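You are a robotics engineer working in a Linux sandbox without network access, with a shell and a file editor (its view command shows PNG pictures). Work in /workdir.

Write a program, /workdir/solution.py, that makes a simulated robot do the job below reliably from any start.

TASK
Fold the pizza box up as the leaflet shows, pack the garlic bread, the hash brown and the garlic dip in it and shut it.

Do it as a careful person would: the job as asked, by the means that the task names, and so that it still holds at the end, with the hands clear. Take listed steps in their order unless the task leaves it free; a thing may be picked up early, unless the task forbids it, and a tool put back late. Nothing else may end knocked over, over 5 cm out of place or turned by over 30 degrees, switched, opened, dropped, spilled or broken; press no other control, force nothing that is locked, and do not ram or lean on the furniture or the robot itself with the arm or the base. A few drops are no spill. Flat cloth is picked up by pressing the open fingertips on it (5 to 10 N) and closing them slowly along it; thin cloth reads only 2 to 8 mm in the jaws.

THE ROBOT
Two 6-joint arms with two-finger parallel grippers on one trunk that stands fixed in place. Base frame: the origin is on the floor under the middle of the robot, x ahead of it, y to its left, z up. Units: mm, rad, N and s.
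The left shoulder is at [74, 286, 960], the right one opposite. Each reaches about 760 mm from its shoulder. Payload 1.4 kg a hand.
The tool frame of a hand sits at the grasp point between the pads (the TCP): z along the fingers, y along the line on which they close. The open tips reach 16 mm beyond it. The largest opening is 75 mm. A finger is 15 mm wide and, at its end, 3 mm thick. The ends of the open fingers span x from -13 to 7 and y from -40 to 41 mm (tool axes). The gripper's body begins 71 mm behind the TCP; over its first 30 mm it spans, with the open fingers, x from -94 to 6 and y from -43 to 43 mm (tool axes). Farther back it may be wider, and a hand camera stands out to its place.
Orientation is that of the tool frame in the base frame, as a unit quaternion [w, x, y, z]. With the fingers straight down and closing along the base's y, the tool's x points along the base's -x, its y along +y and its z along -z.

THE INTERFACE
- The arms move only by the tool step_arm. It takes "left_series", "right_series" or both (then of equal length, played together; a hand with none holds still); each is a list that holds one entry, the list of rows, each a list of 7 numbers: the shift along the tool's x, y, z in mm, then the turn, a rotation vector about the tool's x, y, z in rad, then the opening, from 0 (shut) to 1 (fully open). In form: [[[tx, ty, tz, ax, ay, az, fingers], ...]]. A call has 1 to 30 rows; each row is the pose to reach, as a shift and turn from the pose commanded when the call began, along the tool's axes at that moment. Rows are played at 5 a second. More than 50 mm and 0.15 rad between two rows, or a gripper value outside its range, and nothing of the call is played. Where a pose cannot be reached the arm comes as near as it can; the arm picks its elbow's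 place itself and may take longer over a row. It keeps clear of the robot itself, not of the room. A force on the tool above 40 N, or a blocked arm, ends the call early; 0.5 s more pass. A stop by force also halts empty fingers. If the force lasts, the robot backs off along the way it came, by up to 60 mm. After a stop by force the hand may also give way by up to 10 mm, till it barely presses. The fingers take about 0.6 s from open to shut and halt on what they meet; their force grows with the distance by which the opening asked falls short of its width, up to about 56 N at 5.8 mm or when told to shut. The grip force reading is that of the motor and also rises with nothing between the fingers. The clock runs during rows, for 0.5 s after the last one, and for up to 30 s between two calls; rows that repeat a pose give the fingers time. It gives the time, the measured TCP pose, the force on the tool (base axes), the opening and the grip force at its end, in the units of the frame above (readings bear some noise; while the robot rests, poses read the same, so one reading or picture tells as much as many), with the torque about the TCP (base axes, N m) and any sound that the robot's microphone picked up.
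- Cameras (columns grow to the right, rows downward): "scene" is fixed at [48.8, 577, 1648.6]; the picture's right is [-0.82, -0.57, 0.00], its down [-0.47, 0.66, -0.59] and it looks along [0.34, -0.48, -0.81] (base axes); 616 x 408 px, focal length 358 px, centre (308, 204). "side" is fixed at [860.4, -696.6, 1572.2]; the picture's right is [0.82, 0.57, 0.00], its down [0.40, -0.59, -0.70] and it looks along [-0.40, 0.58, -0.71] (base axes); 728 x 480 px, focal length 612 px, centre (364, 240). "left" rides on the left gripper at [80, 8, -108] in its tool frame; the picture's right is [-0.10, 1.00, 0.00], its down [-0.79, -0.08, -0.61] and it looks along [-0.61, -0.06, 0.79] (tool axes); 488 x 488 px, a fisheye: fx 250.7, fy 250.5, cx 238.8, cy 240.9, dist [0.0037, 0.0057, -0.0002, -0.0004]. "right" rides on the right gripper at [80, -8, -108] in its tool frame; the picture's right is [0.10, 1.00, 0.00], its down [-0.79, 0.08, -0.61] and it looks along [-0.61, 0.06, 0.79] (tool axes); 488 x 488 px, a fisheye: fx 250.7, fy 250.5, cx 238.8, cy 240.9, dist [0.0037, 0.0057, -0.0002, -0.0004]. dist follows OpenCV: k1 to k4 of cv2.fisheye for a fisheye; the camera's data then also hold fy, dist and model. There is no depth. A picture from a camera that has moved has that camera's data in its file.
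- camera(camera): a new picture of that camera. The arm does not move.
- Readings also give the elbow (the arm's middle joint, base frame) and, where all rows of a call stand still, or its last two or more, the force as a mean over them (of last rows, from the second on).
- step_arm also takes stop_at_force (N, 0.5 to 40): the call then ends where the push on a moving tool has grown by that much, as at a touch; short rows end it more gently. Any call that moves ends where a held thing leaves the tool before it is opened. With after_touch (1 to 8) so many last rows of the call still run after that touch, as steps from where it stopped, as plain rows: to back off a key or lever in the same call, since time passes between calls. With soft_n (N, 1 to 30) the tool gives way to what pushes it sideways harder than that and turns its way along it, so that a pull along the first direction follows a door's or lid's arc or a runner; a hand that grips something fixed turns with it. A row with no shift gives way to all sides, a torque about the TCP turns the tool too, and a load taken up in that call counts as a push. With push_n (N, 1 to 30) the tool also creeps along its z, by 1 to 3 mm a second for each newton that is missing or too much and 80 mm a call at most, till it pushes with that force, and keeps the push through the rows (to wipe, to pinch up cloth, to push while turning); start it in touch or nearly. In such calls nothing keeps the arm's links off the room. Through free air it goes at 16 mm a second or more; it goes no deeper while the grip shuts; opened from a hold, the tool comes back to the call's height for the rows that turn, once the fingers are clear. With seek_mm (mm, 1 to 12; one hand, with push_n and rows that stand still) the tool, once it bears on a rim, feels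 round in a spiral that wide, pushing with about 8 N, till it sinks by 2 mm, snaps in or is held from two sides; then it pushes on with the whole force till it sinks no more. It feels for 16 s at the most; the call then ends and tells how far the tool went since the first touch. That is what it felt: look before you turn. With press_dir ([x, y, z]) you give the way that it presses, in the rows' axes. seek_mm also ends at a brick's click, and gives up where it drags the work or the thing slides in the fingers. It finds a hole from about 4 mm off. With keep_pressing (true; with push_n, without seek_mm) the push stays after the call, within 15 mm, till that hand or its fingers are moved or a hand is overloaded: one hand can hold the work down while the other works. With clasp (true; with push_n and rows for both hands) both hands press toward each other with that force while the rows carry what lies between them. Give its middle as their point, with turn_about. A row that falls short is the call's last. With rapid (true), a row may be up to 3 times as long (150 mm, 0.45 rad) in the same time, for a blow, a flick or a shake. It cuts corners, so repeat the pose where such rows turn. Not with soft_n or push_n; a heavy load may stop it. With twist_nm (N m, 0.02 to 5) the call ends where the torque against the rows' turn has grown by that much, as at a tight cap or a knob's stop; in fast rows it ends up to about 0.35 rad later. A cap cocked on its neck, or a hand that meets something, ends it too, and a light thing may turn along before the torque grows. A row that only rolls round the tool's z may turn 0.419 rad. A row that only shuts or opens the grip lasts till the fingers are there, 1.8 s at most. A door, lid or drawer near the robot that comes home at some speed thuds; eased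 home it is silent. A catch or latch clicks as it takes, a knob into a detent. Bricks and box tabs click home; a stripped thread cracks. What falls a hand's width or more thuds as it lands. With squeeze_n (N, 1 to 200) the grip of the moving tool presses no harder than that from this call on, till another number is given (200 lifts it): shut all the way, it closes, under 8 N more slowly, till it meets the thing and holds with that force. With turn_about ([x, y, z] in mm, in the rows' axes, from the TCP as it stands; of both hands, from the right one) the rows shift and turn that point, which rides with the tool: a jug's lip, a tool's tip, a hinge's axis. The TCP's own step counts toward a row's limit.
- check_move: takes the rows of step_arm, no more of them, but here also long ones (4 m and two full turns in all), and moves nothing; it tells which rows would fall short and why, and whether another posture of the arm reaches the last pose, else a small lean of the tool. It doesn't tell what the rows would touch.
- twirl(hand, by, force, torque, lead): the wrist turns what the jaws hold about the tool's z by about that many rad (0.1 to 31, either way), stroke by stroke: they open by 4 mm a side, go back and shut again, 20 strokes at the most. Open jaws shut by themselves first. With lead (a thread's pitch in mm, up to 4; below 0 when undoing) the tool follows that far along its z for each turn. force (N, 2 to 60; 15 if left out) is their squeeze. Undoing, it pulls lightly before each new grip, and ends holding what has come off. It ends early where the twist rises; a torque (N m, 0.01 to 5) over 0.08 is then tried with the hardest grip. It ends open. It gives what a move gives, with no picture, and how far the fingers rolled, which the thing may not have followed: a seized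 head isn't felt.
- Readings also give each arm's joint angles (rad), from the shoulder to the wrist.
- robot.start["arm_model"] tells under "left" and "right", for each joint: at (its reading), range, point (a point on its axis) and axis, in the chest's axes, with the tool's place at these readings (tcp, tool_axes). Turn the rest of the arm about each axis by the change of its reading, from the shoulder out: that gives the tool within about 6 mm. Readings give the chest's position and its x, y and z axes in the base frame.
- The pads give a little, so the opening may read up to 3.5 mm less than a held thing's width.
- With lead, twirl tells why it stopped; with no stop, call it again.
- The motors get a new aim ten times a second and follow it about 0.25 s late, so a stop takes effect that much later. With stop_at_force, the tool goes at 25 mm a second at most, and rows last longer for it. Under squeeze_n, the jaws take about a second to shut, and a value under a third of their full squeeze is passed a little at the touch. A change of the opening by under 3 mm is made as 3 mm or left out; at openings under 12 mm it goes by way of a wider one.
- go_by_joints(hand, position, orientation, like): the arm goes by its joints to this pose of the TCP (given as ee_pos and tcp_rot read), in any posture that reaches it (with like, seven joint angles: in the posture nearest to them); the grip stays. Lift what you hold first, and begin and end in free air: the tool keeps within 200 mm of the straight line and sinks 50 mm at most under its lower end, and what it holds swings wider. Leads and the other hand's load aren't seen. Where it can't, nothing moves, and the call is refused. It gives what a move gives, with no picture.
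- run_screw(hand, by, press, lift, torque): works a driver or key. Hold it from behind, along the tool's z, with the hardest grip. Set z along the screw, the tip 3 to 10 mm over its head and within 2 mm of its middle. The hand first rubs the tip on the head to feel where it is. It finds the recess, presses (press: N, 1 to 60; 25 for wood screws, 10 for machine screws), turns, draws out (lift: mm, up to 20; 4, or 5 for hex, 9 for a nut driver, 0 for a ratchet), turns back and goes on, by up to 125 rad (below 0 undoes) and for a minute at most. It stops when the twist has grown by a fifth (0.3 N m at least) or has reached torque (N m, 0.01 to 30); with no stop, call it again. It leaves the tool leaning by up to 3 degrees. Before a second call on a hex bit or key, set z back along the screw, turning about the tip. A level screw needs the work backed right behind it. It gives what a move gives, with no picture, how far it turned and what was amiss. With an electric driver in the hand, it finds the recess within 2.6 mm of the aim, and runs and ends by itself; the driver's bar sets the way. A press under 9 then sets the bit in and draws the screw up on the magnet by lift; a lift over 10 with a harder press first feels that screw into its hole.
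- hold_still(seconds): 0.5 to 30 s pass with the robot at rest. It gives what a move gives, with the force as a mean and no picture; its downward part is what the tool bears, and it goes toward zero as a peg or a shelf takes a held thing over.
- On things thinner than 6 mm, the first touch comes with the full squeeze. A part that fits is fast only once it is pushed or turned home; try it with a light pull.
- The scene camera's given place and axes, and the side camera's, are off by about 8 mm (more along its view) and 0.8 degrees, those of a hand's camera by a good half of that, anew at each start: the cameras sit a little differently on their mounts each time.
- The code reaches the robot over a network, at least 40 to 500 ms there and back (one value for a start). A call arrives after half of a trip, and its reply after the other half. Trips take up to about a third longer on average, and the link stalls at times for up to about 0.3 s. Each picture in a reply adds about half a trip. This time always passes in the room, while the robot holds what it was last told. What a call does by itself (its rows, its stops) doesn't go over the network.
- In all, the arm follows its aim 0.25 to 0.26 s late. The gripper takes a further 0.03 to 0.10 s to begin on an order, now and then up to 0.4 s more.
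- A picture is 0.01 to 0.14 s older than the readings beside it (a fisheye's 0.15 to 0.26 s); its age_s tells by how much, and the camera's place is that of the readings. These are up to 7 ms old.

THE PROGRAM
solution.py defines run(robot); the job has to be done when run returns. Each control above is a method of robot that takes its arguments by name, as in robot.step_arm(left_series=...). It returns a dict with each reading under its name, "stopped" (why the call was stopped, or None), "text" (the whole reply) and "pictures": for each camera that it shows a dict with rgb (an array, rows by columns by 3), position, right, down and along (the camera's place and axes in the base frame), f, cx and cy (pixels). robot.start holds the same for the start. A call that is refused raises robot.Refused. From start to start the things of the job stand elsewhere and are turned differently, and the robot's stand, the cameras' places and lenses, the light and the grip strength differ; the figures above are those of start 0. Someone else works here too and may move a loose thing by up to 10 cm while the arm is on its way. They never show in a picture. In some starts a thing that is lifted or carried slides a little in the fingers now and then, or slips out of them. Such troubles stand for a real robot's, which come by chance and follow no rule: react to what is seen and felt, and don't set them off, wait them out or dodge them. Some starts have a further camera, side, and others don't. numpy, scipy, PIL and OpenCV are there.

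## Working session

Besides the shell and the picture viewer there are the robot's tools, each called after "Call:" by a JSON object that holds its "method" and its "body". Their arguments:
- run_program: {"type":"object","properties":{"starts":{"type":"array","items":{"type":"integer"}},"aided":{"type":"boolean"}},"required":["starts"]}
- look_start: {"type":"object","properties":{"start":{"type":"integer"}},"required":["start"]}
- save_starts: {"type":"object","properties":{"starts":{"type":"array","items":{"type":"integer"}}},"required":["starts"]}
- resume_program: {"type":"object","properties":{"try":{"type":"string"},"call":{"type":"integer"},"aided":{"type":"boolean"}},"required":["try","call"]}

Start 0 reads:
t: 0.0
left_ee_pos: [269.4, 44.9, 953.0]
left_tcp_rot: [0.0, 0.002, 1.0, 0.003]
left_force: [-0.7, -0.6, 0.1]
left_moment: [0.01, 0.0, 0.01]
left_gripper_width: 75.0
left_gripper_force: 0.0
left_joint angles: [0.791, 0.344, 0.0, 1.529, 1.274, 1.574, 0.787]
left_elbow: [137.0, 223.0, 1209.0]
right_ee_pos: [284.6, -568.7, 952.5]
right_tcp_rot: [0.0, 0.002, 1.0, -0.004]
right_force: [0.0, -0.3, 0.0]
right_moment: [-0.02, 0.03, -0.03]
right_gripper_width: 75.0
right_gripper_force: 0.1
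right_joint angles: [-0.784, 0.415, 0.0, 1.429, 1.29, 1.578, -0.78]
right_elbow: [150.0, -389.2, 1202.1]
chest position: [0.2, -0.1, 959.9]
chest axes: [[1.0, 0.0, 0.0], [0.0, 1.0, 0.0], [0.0, 0.0, 1.0]]
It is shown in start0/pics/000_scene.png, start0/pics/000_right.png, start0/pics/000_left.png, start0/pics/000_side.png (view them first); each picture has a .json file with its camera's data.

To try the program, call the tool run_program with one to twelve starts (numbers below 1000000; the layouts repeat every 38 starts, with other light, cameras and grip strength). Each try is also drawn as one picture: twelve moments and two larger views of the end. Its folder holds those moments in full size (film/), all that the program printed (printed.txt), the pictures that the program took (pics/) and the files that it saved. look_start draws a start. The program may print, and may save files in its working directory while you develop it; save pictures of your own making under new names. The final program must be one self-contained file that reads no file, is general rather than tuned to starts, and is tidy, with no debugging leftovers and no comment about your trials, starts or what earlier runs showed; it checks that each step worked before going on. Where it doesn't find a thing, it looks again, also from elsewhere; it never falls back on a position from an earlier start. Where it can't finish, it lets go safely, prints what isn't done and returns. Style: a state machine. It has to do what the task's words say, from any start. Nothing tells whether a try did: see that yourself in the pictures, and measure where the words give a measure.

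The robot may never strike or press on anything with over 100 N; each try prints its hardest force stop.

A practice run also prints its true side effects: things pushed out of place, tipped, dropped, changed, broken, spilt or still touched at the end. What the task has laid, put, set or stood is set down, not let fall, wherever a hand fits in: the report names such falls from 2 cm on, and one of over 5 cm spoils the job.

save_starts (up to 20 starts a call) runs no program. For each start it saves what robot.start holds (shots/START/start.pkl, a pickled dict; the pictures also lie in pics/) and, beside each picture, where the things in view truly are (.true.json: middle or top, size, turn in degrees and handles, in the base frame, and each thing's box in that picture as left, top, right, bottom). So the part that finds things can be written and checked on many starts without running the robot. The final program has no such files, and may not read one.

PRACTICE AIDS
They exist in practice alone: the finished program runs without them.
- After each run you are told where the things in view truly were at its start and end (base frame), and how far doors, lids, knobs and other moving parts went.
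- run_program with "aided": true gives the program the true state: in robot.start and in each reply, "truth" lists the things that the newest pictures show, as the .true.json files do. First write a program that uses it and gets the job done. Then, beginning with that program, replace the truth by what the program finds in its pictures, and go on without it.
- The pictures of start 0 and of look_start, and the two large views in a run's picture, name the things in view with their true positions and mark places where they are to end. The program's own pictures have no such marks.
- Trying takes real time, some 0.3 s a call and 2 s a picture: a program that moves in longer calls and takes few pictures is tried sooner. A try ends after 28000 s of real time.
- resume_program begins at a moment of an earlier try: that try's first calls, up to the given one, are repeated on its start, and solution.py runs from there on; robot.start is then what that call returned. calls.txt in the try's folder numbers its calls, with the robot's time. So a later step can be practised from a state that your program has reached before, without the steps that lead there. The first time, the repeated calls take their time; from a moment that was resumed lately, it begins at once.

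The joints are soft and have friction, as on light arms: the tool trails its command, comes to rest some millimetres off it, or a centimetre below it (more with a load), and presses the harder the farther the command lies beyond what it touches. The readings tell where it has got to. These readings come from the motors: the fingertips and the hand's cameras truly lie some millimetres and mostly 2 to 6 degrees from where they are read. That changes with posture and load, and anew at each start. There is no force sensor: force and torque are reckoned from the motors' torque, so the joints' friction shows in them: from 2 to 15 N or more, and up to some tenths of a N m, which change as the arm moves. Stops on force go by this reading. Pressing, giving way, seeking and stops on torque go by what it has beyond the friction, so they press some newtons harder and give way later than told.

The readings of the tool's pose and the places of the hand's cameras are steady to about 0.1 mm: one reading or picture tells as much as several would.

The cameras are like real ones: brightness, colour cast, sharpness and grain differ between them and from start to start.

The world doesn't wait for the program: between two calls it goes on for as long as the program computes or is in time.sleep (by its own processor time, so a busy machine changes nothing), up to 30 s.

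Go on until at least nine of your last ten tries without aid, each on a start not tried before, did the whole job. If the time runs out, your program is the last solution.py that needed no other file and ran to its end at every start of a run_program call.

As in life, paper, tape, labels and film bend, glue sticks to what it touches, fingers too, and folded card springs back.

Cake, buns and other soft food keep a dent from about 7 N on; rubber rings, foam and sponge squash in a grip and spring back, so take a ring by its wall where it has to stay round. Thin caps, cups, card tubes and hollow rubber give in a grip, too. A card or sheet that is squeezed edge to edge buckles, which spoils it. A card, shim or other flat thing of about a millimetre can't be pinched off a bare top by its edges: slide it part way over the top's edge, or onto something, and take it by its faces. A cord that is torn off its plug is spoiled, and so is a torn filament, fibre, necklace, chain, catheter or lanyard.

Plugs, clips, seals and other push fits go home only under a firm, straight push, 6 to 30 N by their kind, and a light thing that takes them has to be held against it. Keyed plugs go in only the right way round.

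```bash
cd /workdir; ls -laR . | head -60; nproc; free -g; python3 -V; python3 -c "import numpy, scipy, cv2, PIL; print(numpy.__version__, scipy.__version__, cv2.__version__, PIL.__version__)"
```

```text
.:
total 16
drwxr-xr-x  4 agent agent 4096 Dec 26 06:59 .
drwxr-xr-x 22 root  root  4096 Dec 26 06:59 ..
drwxr-xr-x  2 agent agent 4096 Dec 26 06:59 pics
drwxr-xr-x  3 agent agent 4096 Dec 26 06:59 start0

./pics:
total 8
drwxr-xr-x 2 agent agent 4096 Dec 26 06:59 .
drwxr-xr-x 4 agent agent 4096 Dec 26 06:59 ..

./start0:
total 12
drwxr-xr-x 3 agent agent 4096 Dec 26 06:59 .
drwxr-xr-x 4 agent agent 4096 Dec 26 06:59 ..
drwxr-xr-x 2 agent agent 4096 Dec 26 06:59 pics

./start0/pics:
total 1568
drwxr-xr-x 2 agent agent   4096 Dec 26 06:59 .
drwxr-xr-x 3 agent agent   4096 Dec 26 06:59 ..
-rw-r--r-- 1 agent agent    272 Jan  1  1970 000_left.json
-rw-r--r-- 1 agent agent 319830 Jan  1  1970 000_left.png
-rw-r--r-- 1 agent agent    273 Jan  1  1970 000_right.json
-rw-r--r-- 1 agent agent 333497 Jan  1  1970 000_right.png
-rw-r--r-- 1 agent agent    191 Jan  1  1970 000_scene.json
-rw-r--r-- 1 agent agent 407479 Jan  1  1970 000_scene.png
-rw-r--r-- 1 agent agent    194 Jan  1  1970 000_side.json
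-rw-r--r-- 1 agent agent 509092 Jan  1  1970 000_side.png
2
               total        used        free      shared  buff/cache   available
Mem:               3           0           3           0           0           3
Swap:              0           0           0
Python 3.13.15
2.3.5 1.16.1 4.12.0 12.3.0
```

View /workdir/start0/pics/000_scene.png

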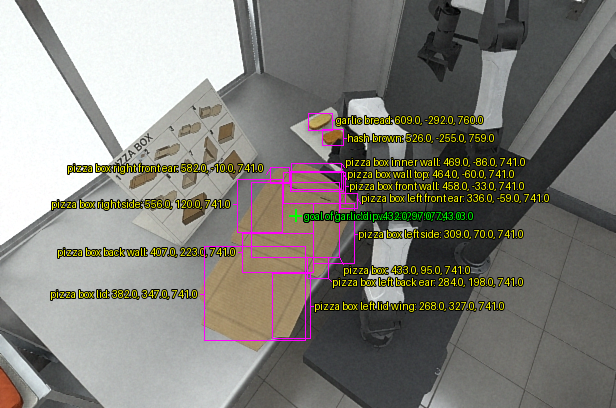

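View /workdir/start0/pics/000_side.png

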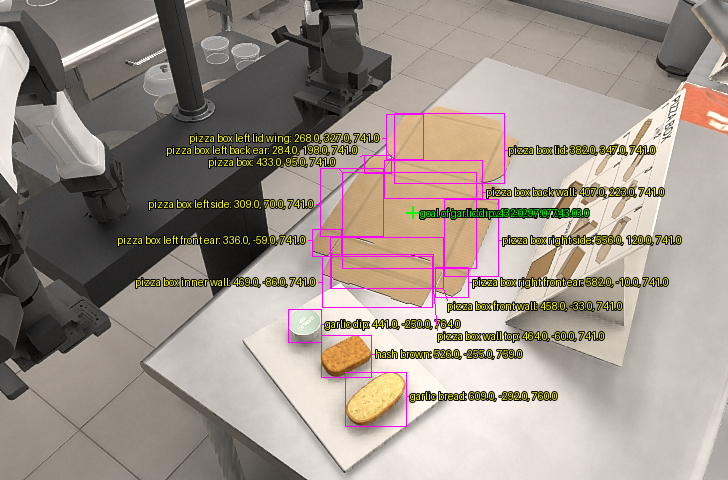

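View /workdir/start0/pics/000_left.png

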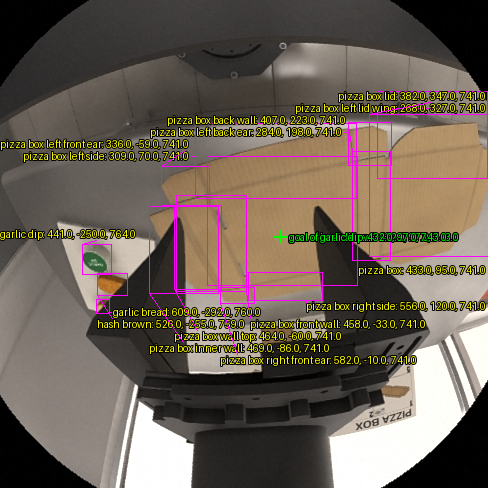

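View /workdir/start0/pics/000_right.png

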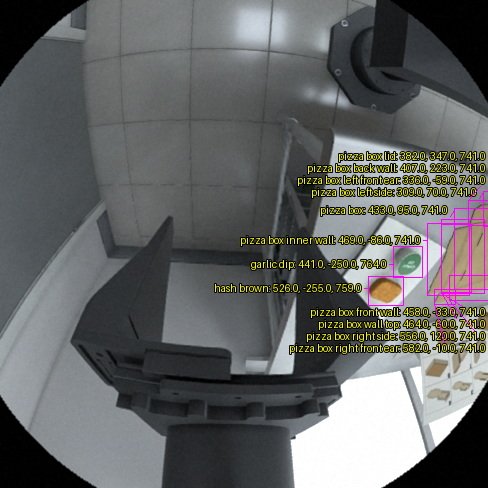

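Call:
{"method": "save_starts", "body": {"starts": [0,1,2,3,4,5,6,7,8,9,10,11,12,13,14,15,16,17,18,19]}}

```text
shots/0: start.pkl, pics/000_scene.true.json, pics/000_right.true.json, pics/000_left.true.json, pics/000_side.true.json
shots/1: start.pkl, pics/000_scene.true.json, pics/000_right.true.json, pics/000_left.true.json, pics/000_side.true.json
shots/2: start.pkl, pics/000_scene.true.json, pics/000_right.true.json, pics/000_left.true.json, pics/000_side.true.json
shots/3: start.pkl, pics/000_scene.true.json, pics/000_right.true.json, pics/000_left.true.json, pics/000_side.true.json
shots/4: start.pkl, pics/000_scene.true.json, pics/000_right.true.json, pics/000_left.true.json, pics/000_side.true.json
shots/5: start.pkl, pics/000_scene.true.json, pics/000_right.true.json, pics/000_left.true.json, pics/000_side.true.json
shots/6: start.pkl, pics/000_scene.true.json, pics/000_right.true.json, pics/000_left.true.json, pics/000_side.true.json
shots/7: start.pkl, pics/000_scene.true.json, pics/000_right.true.json, pics/000_left.true.json, pics/000_side.true.json
shots/8: start.pkl, pics/000_scene.true.json, pics/000_right.true.json, pics/000_left.true.json, pics/000_side.true.json
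shots/9: start.pkl, pics/000_scene.true.json, pics/000_right.true.json, pics/000_left.true.json, pics/000_side.true.json
shots/10: start.pkl, pics/000_scene.true.json, pics/000_right.true.json, pics/000_left.true.json, pics/000_side.true.json
shots/11: start.pkl, pics/000_scene.true.json, pics/000_right.true.json, pics/000_left.true.json, pics/000_side.true.json
shots/12: start.pkl, pics/000_scene.true.json, pics/000_right.true.json, pics/000_left.true.json, pics/000_side.true.json
shots/13: start.pkl, pics/000_scene.true.json, pics/000_right.true.json, pics/000_left.true.json, pics/000_side.true.json
shots/14: start.pkl, pics/000_scene.true.json, pics/000_right.true.json, pics/000_left.true.json, pics/000_side.true.json
shots/15: start.pkl, pics/000_scene.true.json, pics/000_right.true.json, pics/000_left.true.json, pics/000_side.true.json
shots/16: start.pkl, pics/000_scene.true.json, pics/000_right.true.json, pics/000_left.true.json, pics/000_side.true.json
shots/17: start.pkl, pics/000_scene.true.json, pics/000_right.true.json, pics/000_left.true.json, pics/000_side.true.json
shots/18: start.pkl, pics/000_scene.true.json, pics/000_right.true.json, pics/000_left.true.json, pics/000_side.true.json
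shots/19: start.pkl, pics/000_scene.true.json, pics/000_right.true.json, pics/000_left.true.json, pics/000_side.true.json
```

```bash
cd /workdir; cat start0/pics/*.json; ls -R shots | head -50
```

```text
{"position": [189.3, 51.5, 1059.6], "right": [0.0999, 0.995, 0.0046], "down": [0.7881, -0.0819, 0.6101], "along": [0.6075, -0.0574, -0.7923], "f": 250.7, "cx": 238.8, "cy": 240.9, "fy": 250.5, "dist": [0.0037, 0.0057, -0.0002, -0.0004], "model": "fisheye", "age_s": 0.159}{"position": [203.8, -575.1, 1060.1], "right": [-0.0955, 0.9954, -0.01], "down": [0.7884, 0.0818, 0.6097], "along": [0.6077, 0.0504, -0.7926], "f": 250.7, "cx": 238.8, "cy": 240.9, "fy": 250.5, "dist": [0.0037, 0.0057, -0.0002, -0.0004], "model": "fisheye", "age_s": 0.195}{"position": [48.8, 577.0, 1648.6], "right": [-0.8185, -0.5745, 0.0], "down": [-0.4653, 0.663, -0.5865], "along": [0.3369, -0.48, -0.81], "f": 357.5, "cx": 308.0, "cy": 204.0, "age_s": 0.041}{"position": [860.4, -696.6, 1572.2], "right": [0.8238, 0.5669, 0.0], "down": [0.4033, -0.586, -0.7028], "along": [-0.3984, 0.579, -0.7114], "f": 612.3, "cx": 364.0, "cy": 240.0, "age_s": 0.052}shots:
0
1
10
11
12
13
14
15
16
17
18
19
2
3
4
5
6
7
8
9

shots/0:
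pics
start.pkl

shots/0/pics:
000_left.json
000_left.png
000_left.true.json
000_right.json
000_right.png
000_right.true.json
000_scene.json
000_scene.png
000_scene.true.json
000_side.json
000_side.png
000_side.true.json

shots/1:
pics
start.pkl

shots/1/pics:
000_left.json
000_left.png
000_left.true.json
000_right.json
000_right.png
```

```bash
cd /workdir; cat shots/0/pics/000_side.true.json; echo; cat shots/0/pics/000_scene.true.json; echo; python3 -c "
import pickle,pprint
d=pickle.load(open('shots/0/start.pkl','rb'))
for k,v in d.items():
    if k=='pictures':
        for c,p in v.items(): print(c,{a:(b if a!='rgb' else b.shape) for a,b in p.items()})
    else: print(k, v)
"; ls shots/*/pics/000_side.png
```

```text
{"time_s": 0.0, "things": [{"name": "pizza box", "centre": [433.0, 95.0, 741.0], "size": [203.0, 213.0, 3.0], "yaw": 11.0, "tilt": 0, "foot_top_z": [740.0, 743.0], "box": [342, 172, 476, 268]}, {"name": "garlic bread", "centre": [609.0, -292.0, 760.0], "size": [104.0, 49.0, 21.0], "yaw": -103.0, "tilt": 0, "foot_top_z": [750.0, 771.0], "box": [345, 372, 406, 426]}, {"name": "pizza box inside", "top": [432.0, 97.0, 743.0], "size": [176.0, 176.0], "yaw": 11.0}, {"name": "hash brown", "centre": [526.0, -255.0, 759.0], "size": [76.0, 48.0, 18.0], "yaw": -113.0, "tilt": 0, "foot_top_z": [750.0, 768.0], "box": [321, 335, 371, 377]}, {"name": "garlic dip", "centre": [441.0, -250.0, 764.0], "size": [53.0, 53.0, 28.0], "yaw": -95.0, "tilt": 0, "foot_top_z": [750.0, 778.0], "box": [288, 309, 321, 342]}, {"name": "pizza box left side", "centre": [309.0, 70.0, 741.0], "moves": "turns", "axis": [-0.2, 0.98, 0.0], "pivot": [333.0, 75.0, 741.0], "now": 0.0, "shut_open": [90.0, 0.0], "box": [320, 168, 383, 236]}, {"name": "pizza box left front ear", "centre": [336.0, -59.0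, 741.0], "handles": [[350.0, -80.0, 741.0]], "moves": "turns", "axis": [-0.98, -0.2, 0.0], "pivot": [329.0, -31.0, 741.0], "now": -0.0, "shut_open": [90.0, 0.0], "box": [312, 229, 341, 256]}, {"name": "pizza box left back ear", "centre": [284.0, 198.0, 741.0], "handles": [[289.0, 220.0, 741.0]], "moves": "turns", "axis": [0.98, 0.2, 0.0], "pivot": [288.0, 172.0, 741.0], "now": 0.0, "shut_open": [90.0, 0.0], "box": [364, 155, 391, 173]}, {"name": "pizza box front wall", "centre": [458.0, -33.0, 741.0], "moves": "turns", "axis": [-0.98, -0.2, 0.0], "pivot": [454.0, -9.0, 741.0], "now": -0.0, "shut_open": [90.0, 0.0], "box": [330, 237, 443, 288]}, {"name": "pizza box wall top", "centre": [464.0, -60.0, 741.0], "moves": "turns", "axis": [-0.98, -0.2, 0.0], "pivot": [463.0, -56.0, 741.0], "now": 0.0, "shut_open": [90.0, 0.0], "box": [331, 254, 433, 288]}, {"name": "pizza box back wall", "centre": [407.0, 223.0, 741.0], "moves": "turns", "axis": [0.98, 0.2, 0.0], "pivot": [411.0, 200.0, 741.0], "now": -0.0, "shut_open": [90.0, 0.0], "box": [384, 160, 482, 198]}, {"name": "pizza box inner wall", "centre": [469.0, -86.0, 741.0], "handles": [[472.0, -101.0, 741.0]], "moves": "turns", "axis": [-0.98, -0.2, 0.0], "pivot": [464.0, -63.0, 741.0], "now": 0.0, "shut_open": [90.0, 0.0], "box": [322, 256, 432, 307]}, {"name": "pizza box left lid wing", "centre": [268.0, 327.0, 741.0], "handles": [[253.0, 335.0, 741.0]], "moves": "turns", "axis": [-0.2, 0.98, 0.0], "pivot": [287.0, 327.0, 741.0], "now": 0.0, "shut_open": [90.0, 0.0], "box": [386, 114, 423, 159]}, {"name": "pizza box right side", "centre": [556.0, 120.0, 741.0], "moves": "turns", "axis": [0.2, -0.98, 0.0], "pivot": [532.0, 115.0, 741.0], "now": 0.0, "shut_open": [90.0, 0.0], "box": [444, 199, 498, 276]}, {"name": "pizza box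 right front ear", "centre": [582.0, -10.0, 741.0], "handles": [[582.0, -33.0, 741.0]], "moves": "turns", "axis": [-0.98, -0.2, 0.0], "pivot": [577.0, 19.0, 741.0], "now": 0.0, "shut_open": [90.0, 0.0], "box": [435, 267, 468, 297]}, {"name": "pizza box lid", "centre": [382.0, 347.0, 741.0], "moves": "turns", "axis": [0.98, 0.2, 0.0], "pivot": [402.0, 247.0, 741.0], "now": 0.0, "shut_open": [90.0, 0.0], "box": [394, 113, 504, 183]}]}
{"time_s": 0.0, "things": [{"name": "pizza box", "centre": [433.0, 95.0, 741.0], "size": [203.0, 213.0, 3.0], "yaw": 11.0, "tilt": 0, "foot_top_z": [740.0, 743.0], "box": [251, 182, 339, 257]}, {"name": "garlic bread", "centre": [609.0, -292.0, 760.0], "size": [104.0, 49.0, 21.0], "yaw": -103.0, "tilt": 0, "foot_top_z": [750.0, 771.0], "box": [308, 113, 332, 130]}, {"name": "pizza box inside", "top": [432.0, 97.0, 743.0], "size": [176.0, 176.0], "yaw": 11.0}, {"name": "hash brown", "centre": [526.0, -255.0, 759.0], "size": [76.0, 48.0, 18.0], "yaw": -113.0, "tilt": 0, "foot_top_z": [750.0, 768.0], "box": [322, 129, 343, 145]}, {"name": "garlic dip", "centre": [441.0, -250.0, 764.0], "size": [53.0, 53.0, 28.0], "yaw": -95.0, "tilt": 0, "foot_top_z": [750.0, 778.0]}, {"name": "pizza box left side", "centre": [309.0, 70.0, 741.0], "moves": "turns", "axis": [-0.2, 0.98, 0.0], "pivot": [333.0, 75.0, 741.0], "now": 0.0, "shut_open": [90.0, 0.0], "box": [313, 203, 354, 263]}, {"name": "pizza box left front ear", "centre": [336.0, -59.0, 741.0], "handles": [[350.0, -80.0, 741.0]], "moves": "turns", "axis": [-0.98, -0.2, 0.0], "pivot": [329.0, -31.0, 741.0], "now": -0.0, "shut_open": [90.0, 0.0], "box": [340, 193, 357, 208]}, {"name": "pizza box left back ear", "centre": [284.0, 198.0, 741.0], "handles": [[289.0, 220.0, 741.0]], "moves": "turns", "axis":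 [0.98, 0.2, 0.0], "pivot": [288.0, 172.0, 741.0], "now": 0.0, "shut_open": [90.0, 0.0], "box": [307, 257, 328, 278]}, {"name": "pizza box front wall", "centre": [458.0, -33.0, 741.0], "moves": "turns", "axis": [-0.98, -0.2, 0.0], "pivot": [454.0, -9.0, 741.0], "now": -0.0, "shut_open": [90.0, 0.0], "box": [283, 172, 345, 203]}, {"name": "pizza box wall top", "centre": [464.0, -60.0, 741.0], "moves": "turns", "axis": [-0.98, -0.2, 0.0], "pivot": [463.0, -56.0, 741.0], "now": 0.0, "shut_open": [90.0, 0.0], "box": [290, 171, 343, 191]}, {"name": "pizza box back wall", "centre": [407.0, 223.0, 741.0], "moves": "turns", "axis": [0.98, 0.2, 0.0], "pivot": [411.0, 200.0, 741.0], "now": -0.0, "shut_open": [90.0, 0.0], "box": [242, 233, 313, 272]}, {"name": "pizza box inner wall", "centre": [469.0, -86.0, 741.0], "handles": [[472.0, -101.0, 741.0]], "moves": "turns", "axis": [-0.98, -0.2, 0.0], "pivot": [464.0, -63.0, 741.0], "now": 0.0, "shut_open": [90.0, 0.0], "box": [291, 163, 341, 189]}, {"name": "pizza box left lid wing", "centre": [268.0, 327.0, 741.0], "handles": [[253.0, 335.0, 741.0]], "moves": "turns", "axis": [-0.2, 0.98, 0.0], "pivot": [287.0, 327.0, 741.0], "now": 0.0, "shut_open": [90.0, 0.0], "box": [272, 273, 310, 338]}, {"name": "pizza box right side", "centre": [556.0, 120.0, 741.0], "moves": "turns", "axis": [0.2, -0.98, 0.0], "pivot": [532.0, 115.0, 741.0], "now": 0.0, "shut_open": [90.0, 0.0], "box": [237, 179, 282, 232]}, {"name": "pizza box right front ear", "centre": [582.0, -10.0, 741.0], "handles": [[582.0, -33.0, 741.0]], "moves": "turns", "axis": [-0.98, -0.2, 0.0], "pivot": [577.0, 19.0, 741.0], "now": 0.0, "shut_open": [90.0, 0.0], "box": [270, 167, 289, 183]}, {"name": "pizza box lid", "centre": [382.0, 347.0, 741.0], "moves": "turns", "axis": [0.98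, 0.2, 0.0], "pivot": [402.0, 247.0, 741.0], "now": 0.0, "shut_open": [90.0, 0.0], "box": [204, 246, 305, 340]}]}
stopped None
text t: 0.0
left_ee_pos: [269.4, 44.9, 953.0]
left_tcp_rot: [0.0, 0.002, 1.0, 0.003]
left_force: [-0.7, -0.6, 0.1]
left_moment: [0.01, 0.0, 0.01]
left_gripper_width: 75.0
left_gripper_force: 0.0
left_joint angles: [0.791, 0.344, 0.0, 1.529, 1.274, 1.574, 0.787]
left_elbow: [137.0, 223.0, 1209.0]
right_ee_pos: [284.6, -568.7, 952.5]
right_tcp_rot: [0.0, 0.002, 1.0, -0.004]
right_force: [0.0, -0.3, 0.0]
right_moment: [-0.02, 0.03, -0.03]
right_gripper_width: 75.0
right_gripper_force: 0.1
right_joint angles: [-0.784, 0.415, 0.0, 1.429, 1.29, 1.578, -0.78]
right_elbow: [150.0, -389.2, 1202.1]
chest position: [0.2, -0.1, 959.9]
chest axes: [[1.0, 0.0, 0.0], [0.0, 1.0, 0.0], [0.0, 0.0, 1.0]]
t 0.0
left_ee_pos [269.4, 44.9, 953.0]
left_tcp_rot [0.0, 0.002, 1.0, 0.003]
left_force [-0.7, -0.6, 0.1]
left_moment [0.01, 0.0, 0.01]
left_gripper_width 75.0
left_gripper_force 0.0
left_joint angles [0.791, 0.344, 0.0, 1.529, 1.274, 1.574, 0.787]
left_elbow [137.0, 223.0, 1209.0]
right_ee_pos [284.6, -568.7, 952.5]
right_tcp_rot [0.0, 0.002, 1.0, -0.004]
right_force [0.0, -0.3, 0.0]
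right_moment [-0.02, 0.03, -0.03]
right_gripper_width 75.0
right_gripper_force 0.1
right_joint angles [-0.784, 0.415, 0.0, 1.429, 1.29, 1.578, -0.78]
right_elbow [150.0, -389.2, 1202.1]
chest position [0.2, -0.1, 959.9]
chest axes [[1.0, 0.0, 0.0], [0.0, 1.0, 0.0], [0.0, 0.0, 1.0]]
scene {'position': array([  48.8,  577. , 1648.6]), 'right': array([-0.8185, -0.5745,  0.    ]), 'down': array([-0.4653,  0.663 , -0.5865]), 'along': array([ 0.3369, -0.48  , -0.81  ]), 'f': 357.5, 'cx': 308.0, 'cy': 204.0, 'age_s': 0.041, 'rgb': (408, 616, 3)}
right {'position': array([ 203.8, -575.1, 1060.1]), 'right': array([-0.0955,  0.9954, -0.01  ]), 'down': array([0.7884, 0.0818, 0.6097]), 'along': array([ 0.6077,  0.0504, -0.7926]), 'f': 250.7, 'cx': 238.8, 'cy': 240.9, 'fy': 250.5, 'dist': array([ 0.0037,  0.0057, -0.0002, -0.0004]), 'model': 'fisheye', 'age_s': 0.195, 'rgb': (488, 488, 3)}
left {'position': array([ 189.3,   51.5, 1059.6]), 'right': array([0.0999, 0.995 , 0.0046]), 'down': array([ 0.7881, -0.0819,  0.6101]), 'along': array([ 0.6075, -0.0574, -0.7923]), 'f': 250.7, 'cx': 238.8, 'cy': 240.9, 'fy': 250.5, 'dist': array([ 0.0037,  0.0057, -0.0002, -0.0004]), 'model': 'fisheye', 'age_s': 0.159, 'rgb': (488, 488, 3)}
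side {'position': array([ 860.4, -696.6, 1572.2]), 'right': array([0.8238, 0.5669, 0.    ]), 'down': array([ 0.4033, -0.586 , -0.7028]), 'along': array([-0.3984,  0.579 , -0.7114]), 'f': 612.3, 'cx': 364.0, 'cy': 240.0, 'age_s': 0.052, 'rgb': (480, 728, 3)}
arm_model {'left': {'at': [0.79063, 0.34331, 0.0, 1.52873, 1.27392, 1.57429, 0.78749], 'range': [[-2.58309, 3.01942], [-1.53589, 2.05949], [0.0, 0.0], [0.03491, 3.05433], [-1.53589, 1.53589], [0.03491, 3.10669], [-2.05949, 2.05949]], 'point': [[60.0, 300.0, -40.9], [74.0, 285.8, 0.0], [74.0, 285.8, 0.0], [136.5, 222.6, 248.6], [313.6, 43.6, 233.2], [341.2, 15.8, 159.1], [313.4, 44.1, 123.9]], 'axis': [[0.0, 0.0, -1.0], [0.7108, 0.7033, 0.0], [0.0, 0.0, 0.0], [0.7108, 0.7033, 0.0], [0.7108, 0.7033, 0.0], [0.7033, -0.7108, -0.0043], [0.0006, -0.0054, 1.0]], 'slides': [False, False, False, False, False, False, False], 'tcp': [269.3, 44.9, -7.1], 'tool_axes': [[-1.0, 0.0033, 0.0006], [0.0033, 1.0, 0.0054], [-0.0006, 0.0054, -1.0]]}, 'right': {'at': [-0.78278, 0.41504, 0.0, 1.4303, 1.28997, 1.5776, -0.77999], 'range': [[-2.58309, 3.01942], [-1.53589, 2.05949], [0.0, 0.0], [0.03491, 3.05433], [-1.53589, 1.53589], [0.03491, 3.10669], [-2.05949, 2.05949]], 'point': [[60.0, -300.0, -40.9], [74.2, -314.1, 0.0], [74.2, -314.1, 0.0], [149.7, -389.2, 241.6], [328.4, -567.0, 232.9], [356.7, -595.2, 159.1], [328.7, -567.6, 123.6]], 'axis': [[0.0, 0.0, 1.0], [0.7053, 0.7089, 0.0], [0.0, 0.0, 0.0], [0.7053, 0.7089, 0.0], [0.7053, 0.7089, 0.0], [-0.7089, 0.7053, -0.0062], [-0.0003, -0.0091, -1.0]], 'slides': [False, False, False, False, False, False, False], 'tcp': [284.6, -568.7, -7.4], 'tool_axes': [[-1.0, 0.0029, 0.0003], [0.0029, 1.0, -0.0091], [-0.0003, -0.0091, -1.0]]}}
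shots/0/pics/000_side.png
shots/1/pics/000_side.png
shots/10/pics/000_side.png
shots/11/pics/000_side.png
shots/12/pics/000_side.png
shots/13/pics/000_side.png
shots/14/pics/000_side.png
shots/15/pics/000_side.png
shots/16/pics/000_side.png
shots/17/pics/000_side.png
shots/18/pics/000_side.png
shots/19/pics/000_side.png
shots/2/pics/000_side.png
shots/3/pics/000_side.png
shots/4/pics/000_side.png
shots/5/pics/000_side.png
shots/6/pics/000_side.png
shots/7/pics/000_side.png
shots/8/pics/000_side.png
shots/9/pics/000_side.png
```

Call:
{"method": "save_starts", "body": {"starts": [20,21,22,23,24,25,26,27,28,29,30,31,32,33,34,35,36,37]}}

```text
shots/20: start.pkl, pics/000_scene.true.json, pics/000_right.true.json, pics/000_left.true.json, pics/000_side.true.json
shots/21: start.pkl, pics/000_scene.true.json, pics/000_right.true.json, pics/000_left.true.json, pics/000_side.true.json
shots/22: start.pkl, pics/000_scene.true.json, pics/000_right.true.json, pics/000_left.true.json, pics/000_side.true.json
shots/23: start.pkl, pics/000_scene.true.json, pics/000_right.true.json, pics/000_left.true.json, pics/000_side.true.json
shots/24: start.pkl, pics/000_scene.true.json, pics/000_right.true.json, pics/000_left.true.json, pics/000_side.true.json
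shots/25: start.pkl, pics/000_scene.true.json, pics/000_right.true.json, pics/000_left.true.json, pics/000_side.true.json
shots/26: start.pkl, pics/000_scene.true.json, pics/000_right.true.json, pics/000_left.true.json, pics/000_side.true.json
shots/27: start.pkl, pics/000_scene.true.json, pics/000_right.true.json, pics/000_left.true.json, pics/000_side.true.json
shots/28: start.pkl, pics/000_scene.true.json, pics/000_right.true.json, pics/000_left.true.json, pics/000_side.true.json
shots/29: start.pkl, pics/000_scene.true.json, pics/000_right.true.json, pics/000_left.true.json, pics/000_side.true.json
shots/30: start.pkl, pics/000_scene.true.json, pics/000_right.true.json, pics/000_left.true.json, pics/000_side.true.json
shots/31: start.pkl, pics/000_scene.true.json, pics/000_right.true.json, pics/000_left.true.json, pics/000_side.true.json
shots/32: start.pkl, pics/000_scene.true.json, pics/000_right.true.json, pics/000_left.true.json, pics/000_side.true.json
shots/33: start.pkl, pics/000_scene.true.json, pics/000_right.true.json, pics/000_left.true.json, pics/000_side.true.json
shots/34: start.pkl, pics/000_scene.true.json, pics/000_right.true.json, pics/000_left.true.json, pics/000_side.true.json
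shots/35: start.pkl, pics/000_scene.true.json, pics/000_right.true.json, pics/000_left.true.json, pics/000_side.true.json
shots/36: start.pkl, pics/000_scene.true.json, pics/000_right.true.json, pics/000_left.true.json, pics/000_side.true.json
shots/37: start.pkl, pics/000_scene.true.json, pics/000_right.true.json, pics/000_left.true.json, pics/000_side.true.json
```

```bash
cd /workdir; mkdir -p view dev; cat > dev/up.py <<'E'
import sys
from PIL import Image
p=sys.argv[1]; out=sys.argv[2]; s=float(sys.argv[3])
im=Image.open(p)
if len(sys.argv)>4: im=im.crop(tuple(map(int,sys.argv[4:8])))
im.resize((int(im.width*s),int(im.height*s)),Image.LANCZOS).save(out)
E
python3 dev/up.py shots/0/pics/000_side.png view/a.png 3 280 80 560 330; python3 dev/up.py shots/0/pics/000_scene.png view/b.png 6 90 70 270 260
python3 - <<'E'
import json,pickle,glob
for s in range(38):
    th={}
    for f in glob.glob(f'/workdir/shots/{s}/pics/*.true.json'):
        for t in json.load(open(f))['things']: th[t['name']]=t
    d=pickle.load(open(f'/workdir/shots/{s}/start.pkl','rb'))
    b=th['pizza box']
    print(s,b['centre'],b['size'],b['yaw'],th['pizza box inside']['size'],'|',*[ (th[n]['centre'],th[n]['size'],th[n]['yaw']) for n in ['garlic bread','hash brown','garlic dip']], d['chest position'], len(th))
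E
```

```text
0 [433.0, 95.0, 741.0] [203.0, 213.0, 3.0] 11.0 [176.0, 176.0] | ([609.0, -292.0, 760.0], [104.0, 49.0, 21.0], -103.0) ([526.0, -255.0, 759.0], [76.0, 48.0, 18.0], -113.0) ([441.0, -250.0, 764.0], [53.0, 53.0, 28.0], -95.0) [0.2, -0.1, 959.9] 16
1 [341.0, 84.0, 741.0] [203.0, 213.0, 3.0] -18.0 [176.0, 176.0] | ([424.0, -404.0, 760.0], [104.0, 49.0, 21.0], -130.0) ([366.0, -334.0, 759.0], [76.0, 48.0, 18.0], -140.0) ([293.0, -290.0, 764.0], [53.0, 53.0, 28.0], -122.0) [0.2, 0.2, 959.9] 16
2 [373.0, 127.0, 741.0] [203.0, 213.0, 3.0] -5.0 [176.0, 176.0] | ([394.0, -213.0, 760.0], [104.0, 49.0, 21.0], -11.0) ([361.0, -298.0, 759.0], [76.0, 48.0, 18.0], -21.0) ([359.0, -383.0, 764.0], [53.0, 53.0, 28.0], -3.0) [-0.0, 0.2, 959.8] 16
3 [490.0, 150.0, 741.0] [203.0, 213.0, 3.0] 30.0 [176.0, 176.0] | ([703.0, -275.0, 760.0], [104.0, 49.0, 21.0], -115.0) ([629.0, -223.0, 759.0], [76.0, 48.0, 18.0], -125.0) ([546.0, -201.0, 764.0], [53.0, 53.0, 28.0], -107.0) [-0.0, 0.1, 959.9] 16
4 [470.0, 69.0, 741.0] [203.0, 213.0, 3.0] -12.0 [176.0, 176.0] | ([458.0, -394.0, 760.0], [104.0, 49.0, 21.0], -166.0) ([452.0, -304.0, 759.0], [76.0, 48.0, 18.0], -176.0) ([417.0, -226.0, 764.0], [53.0, 53.0, 28.0], -158.0) [0.1, -0.1, 960.0] 16
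5 [447.0, 73.0, 741.0] [203.0, 213.0, 3.0] -9.0 [176.0, 176.0] | ([528.0, -210.0, 760.0], [104.0, 49.0, 21.0], 17.0) ([538.0, -300.0, 759.0], [76.0, 48.0, 18.0], 7.0) ([576.0, -376.0, 764.0], [53.0, 53.0, 28.0], 25.0) [-0.0, -0.1, 959.9] 16
6 [458.0, 164.0, 741.0] [203.0, 213.0, 3.0] 18.0 [176.0, 176.0] | ([481.0, -169.0, 760.0], [104.0, 49.0, 21.0], 88.0) ([569.0, -188.0, 759.0], [76.0, 48.0, 18.0], 78.0) ([654.0, -177.0, 764.0], [53.0, 53.0, 28.0], 96.0) [-0.0, 0.2, 959.9] 16
7 [366.0, 184.0, 741.0] [203.0, 213.0, 3.0] 24.0 [176.0, 176.0] | ([514.0, -198.0, 760.0], [104.0, 49.0, 21.0], -97.0) ([428.0, -171.0, 759.0], [76.0, 48.0, 18.0], -107.0) ([342.0, -175.0, 764.0], [53.0, 53.0, 28.0], -89.0) [0.0, 0.1, 960.1] 16
8 [325.0, 158.0, 741.0] [203.0, 213.0, 3.0] 28.0 [176.0, 176.0] | ([404.0, -220.0, 760.0], [104.0, 49.0, 21.0], -21.0) ([358.0, -298.0, 759.0], [76.0, 48.0, 18.0], -31.0) ([341.0, -382.0, 764.0], [53.0, 53.0, 28.0], -13.0) [0.1, -0.1, 960.1] 16
9 [438.0, 237.0, 741.0] [203.0, 213.0, 3.0] 33.0 [176.0, 176.0] | ([419.0, -239.0, 760.0], [104.0, 49.0, 21.0], 163.0) ([461.0, -159.0, 759.0], [76.0, 48.0, 18.0], 153.0) ([472.0, -74.0, 764.0], [53.0, 53.0, 28.0], 171.0) [-0.2, -0.1, 960.1] 16
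10 [418.0, 232.0, 741.0] [203.0, 213.0, 3.0] 12.0 [176.0, 176.0] | ([354.0, -188.0, 760.0], [104.0, 49.0, 21.0], 69.0) ([431.0, -235.0, 759.0], [76.0, 48.0, 18.0], 59.0) ([515.0, -253.0, 764.0], [53.0, 53.0, 28.0], 77.0) [-0.0, -0.1, 960.0] 16
11 [467.0, 182.0, 741.0] [203.0, 213.0, 3.0] -1.0 [176.0, 176.0] | ([538.0, -306.0, 760.0], [104.0, 49.0, 21.0], -146.0) ([502.0, -223.0, 759.0], [76.0, 48.0, 18.0], -156.0) ([443.0, -161.0, 764.0], [53.0, 53.0, 28.0], -138.0) [0.0, 0.2, 960.0] 16
12 [423.0, 11.0, 741.0] [203.0, 213.0, 3.0] 11.0 [176.0, 176.0] | ([531.0, -283.0, 760.0], [104.0, 49.0, 21.0], 38.0) ([574.0, -363.0, 759.0], [76.0, 48.0, 18.0], 28.0) ([637.0, -420.0, 764.0], [53.0, 53.0, 28.0], 46.0) [0.1, -0.0, 960.0] 16
13 [487.0, 83.0, 741.0] [203.0, 213.0, 3.0] -1.0 [176.0, 176.0] | ([406.0, -301.0, 760.0], [104.0, 49.0, 21.0], 93.0) ([496.0, -313.0, 759.0], [76.0, 48.0, 18.0], 83.0) ([579.0, -295.0, 764.0], [53.0, 53.0, 28.0], 101.0) [-0.1, 0.1, 960.1] 16
14 [472.0, 236.0, 741.0] [203.0, 213.0, 3.0] -19.0 [176.0, 176.0] | ([550.0, -222.0, 760.0], [104.0, 49.0, 21.0], -162.0) ([539.0, -133.0, 759.0], [76.0, 48.0, 18.0], -172.0) ([499.0, -57.0, 764.0], [53.0, 53.0, 28.0], -154.0) [-0.1, -0.0, 960.1] 16
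15 [411.0, 174.0, 741.0] [203.0, 213.0, 3.0] -16.0 [176.0, 176.0] | ([358.0, -179.0, 760.0], [104.0, 49.0, 21.0], 38.0) ([399.0, -260.0, 759.0], [76.0, 48.0, 18.0], 28.0) ([462.0, -318.0, 764.0], [53.0, 53.0, 28.0], 46.0) [-0.2, -0.0, 959.9] 16
16 [412.0, 130.0, 741.0] [203.0, 213.0, 3.0] -1.0 [176.0, 176.0] | ([432.0, -213.0, 760.0], [104.0, 49.0, 21.0], -21.0) ([385.0, -290.0, 759.0], [76.0, 48.0, 18.0], -31.0) ([368.0, -374.0, 764.0], [53.0, 53.0, 28.0], -13.0) [0.0, -0.0, 960.0] 16
17 [364.0, 249.0, 741.0] [203.0, 213.0, 3.0] -5.0 [176.0, 176.0] | ([362.0, -241.0, 760.0], [104.0, 49.0, 21.0], -176.0) ([372.0, -151.0, 759.0], [76.0, 48.0, 18.0], 174.0) ([353.0, -68.0, 764.0], [53.0, 53.0, 28.0], -168.0) [-0.1, -0.1, 959.9] 16
18 [489.0, 211.0, 741.0] [203.0, 213.0, 3.0] 11.0 [176.0, 176.0] | ([421.0, -179.0, 760.0], [104.0, 49.0, 21.0], 96.0) ([511.0, -186.0, 759.0], [76.0, 48.0, 18.0], 86.0) ([593.0, -163.0, 764.0], [53.0, 53.0, 28.0], 104.0) [0.0, -0.0, 960.0] 16
19 [425.0, 228.0, 741.0] [203.0, 213.0, 3.0] -4.0 [176.0, 176.0] | ([444.0, -143.0, 760.0], [104.0, 49.0, 21.0], 80.0) ([529.0, -175.0, 759.0], [76.0, 48.0, 18.0], 70.0) ([614.0, -175.0, 764.0], [53.0, 53.0, 28.0], 88.0) [0.1, 0.1, 959.9] 16
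20 [421.0, 121.0, 741.0] [203.0, 213.0, 3.0] -10.0 [176.0, 176.0] | ([442.0, -304.0, 760.0], [104.0, 49.0, 21.0], 119.0) ([528.0, -275.0, 759.0], [76.0, 48.0, 18.0], 109.0) ([594.0, -221.0, 764.0], [53.0, 53.0, 28.0], 127.0) [-0.2, 0.1, 959.9] 16
21 [426.0, 124.0, 741.0] [203.0, 213.0, 3.0] 30.0 [176.0, 176.0] | ([619.0, -184.0, 760.0], [104.0, 49.0, 21.0], -25.0) ([567.0, -258.0, 759.0], [76.0, 48.0, 18.0], -35.0) ([544.0, -340.0, 764.0], [53.0, 53.0, 28.0], -17.0) [-0.1, -0.1, 960.1] 16
22 [367.0, 164.0, 741.0] [203.0, 213.0, 3.0] 0.0 [176.0, 176.0] | ([562.0, -291.0, 760.0], [104.0, 49.0, 21.0], -123.0) ([496.0, -228.0, 759.0], [76.0, 48.0, 18.0], -133.0) ([418.0, -193.0, 764.0], [53.0, 53.0, 28.0], -115.0) [0.0, 0.1, 959.8] 16
23 [319.0, 46.0, 741.0] [203.0, 213.0, 3.0] 13.0 [176.0, 176.0] | ([369.0, -448.0, 760.0], [104.0, 49.0, 21.0], -178.0) ([382.0, -358.0, 759.0], [76.0, 48.0, 18.0], 172.0) ([364.0, -275.0, 764.0], [53.0, 53.0, 28.0], -170.0) [0.0, -0.0, 960.1] 16
24 [325.0, 222.0, 741.0] [203.0, 213.0, 3.0] 1.0 [176.0, 176.0] | ([385.0, -100.0, 760.0], [104.0, 49.0, 21.0], -4.0) ([363.0, -188.0, 759.0], [76.0, 48.0, 18.0], -14.0) ([371.0, -273.0, 764.0], [53.0, 53.0, 28.0], 4.0) [0.0, -0.1, 959.9] 16
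25 [431.0, 259.0, 741.0] [203.0, 213.0, 3.0] 29.0 [176.0, 176.0] | ([504.0, -70.0, 760.0], [104.0, 49.0, 21.0], 15.0) ([512.0, -160.0, 759.0], [76.0, 48.0, 18.0], 5.0) ([548.0, -237.0, 764.0], [53.0, 53.0, 28.0], 23.0) [0.0, 0.0, 960.0] 16
26 [482.0, 139.0, 741.0] [203.0, 213.0, 3.0] -24.0 [176.0, 176.0] | ([511.0, -353.0, 760.0], [104.0, 49.0, 21.0], -172.0) ([515.0, -262.0, 759.0], [76.0, 48.0, 18.0], 178.0) ([490.0, -181.0, 764.0], [53.0, 53.0, 28.0], -164.0) [-0.0, -0.0, 960.0] 15
27 [491.0, 102.0, 741.0] [203.0, 213.0, 3.0] 24.0 [176.0, 176.0] | ([591.0, -237.0, 760.0], [104.0, 49.0, 21.0], -64.0) ([504.0, -262.0, 759.0], [76.0, 48.0, 18.0], -74.0) ([435.0, -311.0, 764.0], [53.0, 53.0, 28.0], -56.0) [-0.1, 0.2, 960.0] 16
28 [475.0, 183.0, 741.0] [203.0, 213.0, 3.0] -19.0 [176.0, 176.0] | ([474.0, -193.0, 760.0], [104.0, 49.0, 21.0], 86.0) ([562.0, -216.0, 759.0], [76.0, 48.0, 18.0], 76.0) ([647.0, -207.0, 764.0], [53.0, 53.0, 28.0], 94.0) [-0.0, -0.1, 960.0] 15
29 [346.0, 89.0, 741.0] [203.0, 213.0, 3.0] 28.0 [176.0, 176.0] | ([550.0, -336.0, 760.0], [104.0, 49.0, 21.0], -100.0) ([465.0, -305.0, 759.0], [76.0, 48.0, 18.0], -110.0) ([380.0, -303.0, 764.0], [53.0, 53.0, 28.0], -92.0) [-0.1, 0.0, 960.0] 16
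30 [380.0, 109.0, 741.0] [203.0, 213.0, 3.0] -30.0 [176.0, 176.0] | ([495.0, -252.0, 760.0], [104.0, 49.0, 21.0], -56.0) ([412.0, -289.0, 759.0], [76.0, 48.0, 18.0], -66.0) ([351.0, -348.0, 764.0], [53.0, 53.0, 28.0], -48.0) [0.0, 0.1, 959.9] 16
31 [441.0, 148.0, 741.0] [203.0, 213.0, 3.0] -34.0 [176.0, 176.0] | ([511.0, -385.0, 760.0], [104.0, 49.0, 21.0], 175.0) ([535.0, -298.0, 759.0], [76.0, 48.0, 18.0], 165.0) ([528.0, -213.0, 764.0], [53.0, 53.0, 28.0], -177.0) [0.1, -0.0, 960.0] 16
32 [401.0, 233.0, 741.0] [203.0, 213.0, 3.0] 22.0 [176.0, 176.0] | ([512.0, -63.0, 760.0], [104.0, 49.0, 21.0], 17.0) ([523.0, -153.0, 759.0], [76.0, 48.0, 18.0], 7.0) ([561.0, -229.0, 764.0], [53.0, 53.0, 28.0], 25.0) [0.0, -0.2, 959.8] 16
33 [445.0, 169.0, 741.0] [203.0, 213.0, 3.0] 10.0 [176.0, 176.0] | ([441.0, -165.0, 760.0], [104.0, 49.0, 21.0], 94.0) ([531.0, -175.0, 759.0], [76.0, 48.0, 18.0], 84.0) ([614.0, -155.0, 764.0], [53.0, 53.0, 28.0], 102.0) [0.0, -0.0, 960.1] 16
34 [409.0, 217.0, 741.0] [203.0, 213.0, 3.0] 8.0 [176.0, 176.0] | ([380.0, -212.0, 760.0], [104.0, 49.0, 21.0], 116.0) ([468.0, -188.0, 759.0], [76.0, 48.0, 18.0], 106.0) ([537.0, -138.0, 764.0], [53.0, 53.0, 28.0], 124.0) [0.1, 0.1, 960.0] 16
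35 [405.0, 235.0, 741.0] [203.0, 213.0, 3.0] -11.0 [176.0, 176.0] | ([444.0, -226.0, 760.0], [104.0, 49.0, 21.0], -170.0) ([444.0, -136.0, 759.0], [76.0, 48.0, 18.0], -180.0) ([415.0, -56.0, 764.0], [53.0, 53.0, 28.0], -162.0) [0.2, 0.1, 959.9] 16
36 [475.0, 244.0, 741.0] [203.0, 213.0, 3.0] 7.0 [176.0, 176.0] | ([599.0, -79.0, 760.0], [104.0, 49.0, 21.0], -37.0) ([533.0, -141.0, 759.0], [76.0, 48.0, 18.0], -47.0) ([494.0, -217.0, 764.0], [53.0, 53.0, 28.0], -29.0) [0.1, 0.0, 959.9] 16
37 [453.0, 68.0, 741.0] [203.0, 213.0, 3.0] 20.0 [176.0, 176.0] | ([641.0, -404.0, 760.0], [104.0, 49.0, 21.0], -138.0) ([594.0, -327.0, 759.0], [76.0, 48.0, 18.0], -148.0) ([527.0, -274.0, 764.0], [53.0, 53.0, 28.0], -130.0) [-0.1, -0.0, 959.8] 16
```

View /workdir/view/a.png

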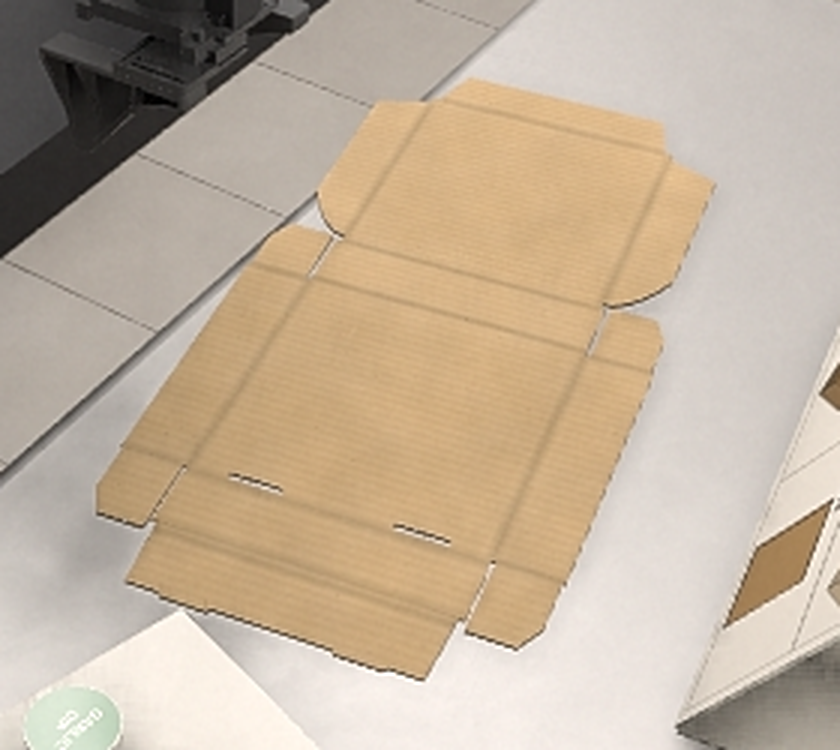

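View /workdir/view/b.png

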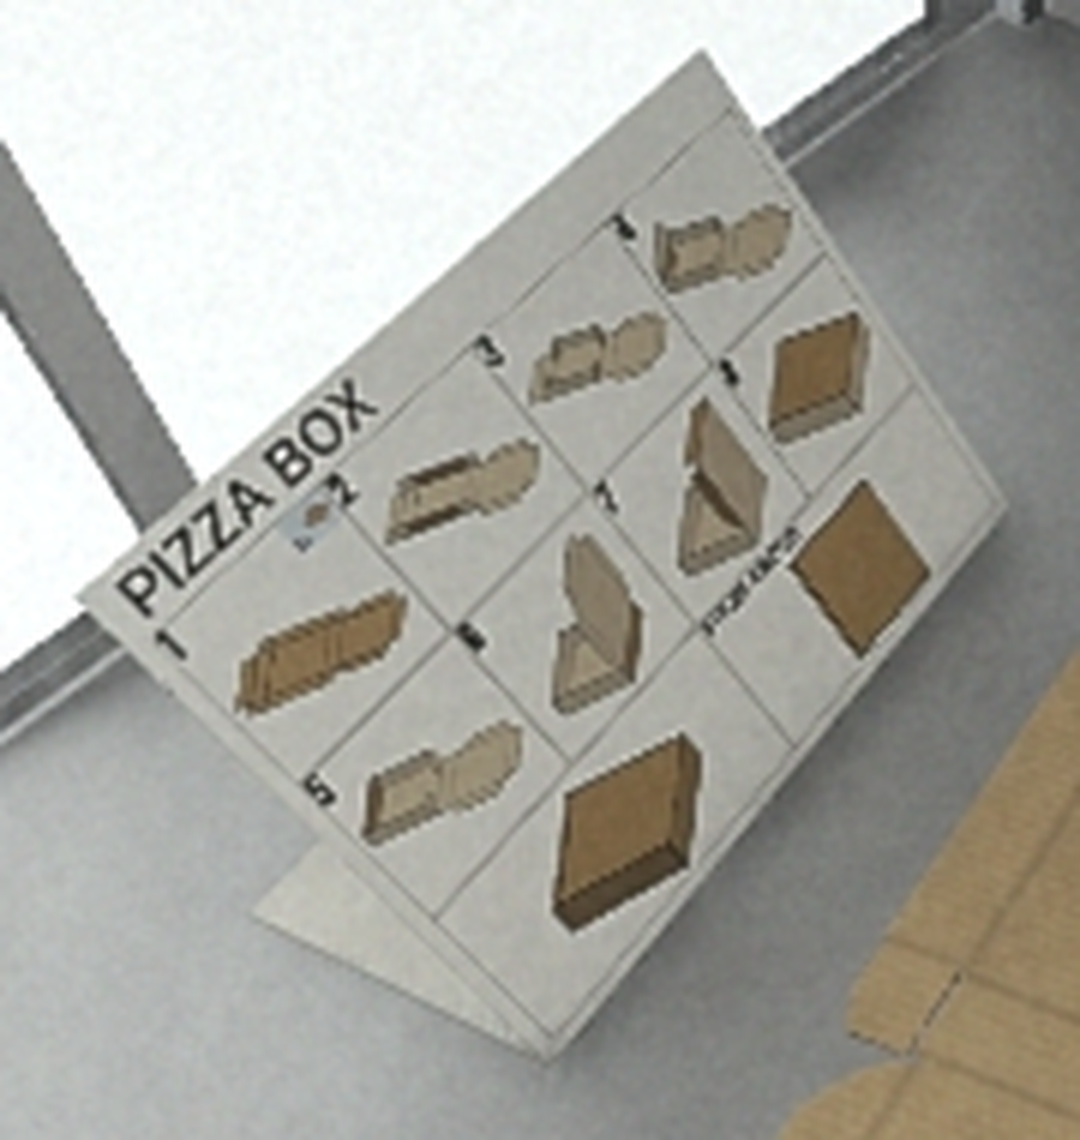

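```bash
cd /workdir; python3 - <<'E'
from PIL import Image, ImageDraw
for cam,sz in (('side',(484,320)),('scene',(484,320))):
  for part,rng in enumerate((range(0,12),range(12,24),range(24,36))):
    M=Image.new('RGB',(sz[0]*4,sz[1]*3))
    for i,s in enumerate(rng):
        im=Image.open(f'shots/{s}/pics/000_{cam}.png').resize(sz,Image.LANCZOS)
        ImageDraw.Draw(im).text((3,3),str(s),fill='red')
        M.paste(im,((i%4)*sz[0],(i//4)*sz[1]))
    M.save(f'view/m_{cam}{part}.png')
E
cat shots/0/pics/000_left.true.json | python3 -c "
import json,sys
for t in json.load(sys.stdin)['things']: print(t['name'])"
```

```text
pizza box
garlic bread
pizza box inside
hash brown
garlic dip
pizza box left side
pizza box left front ear
pizza box left back ear
pizza box front wall
pizza box wall top
pizza box back wall
pizza box inner wall
pizza box left lid wing
pizza box right side
pizza box right front ear
pizza box lid
```

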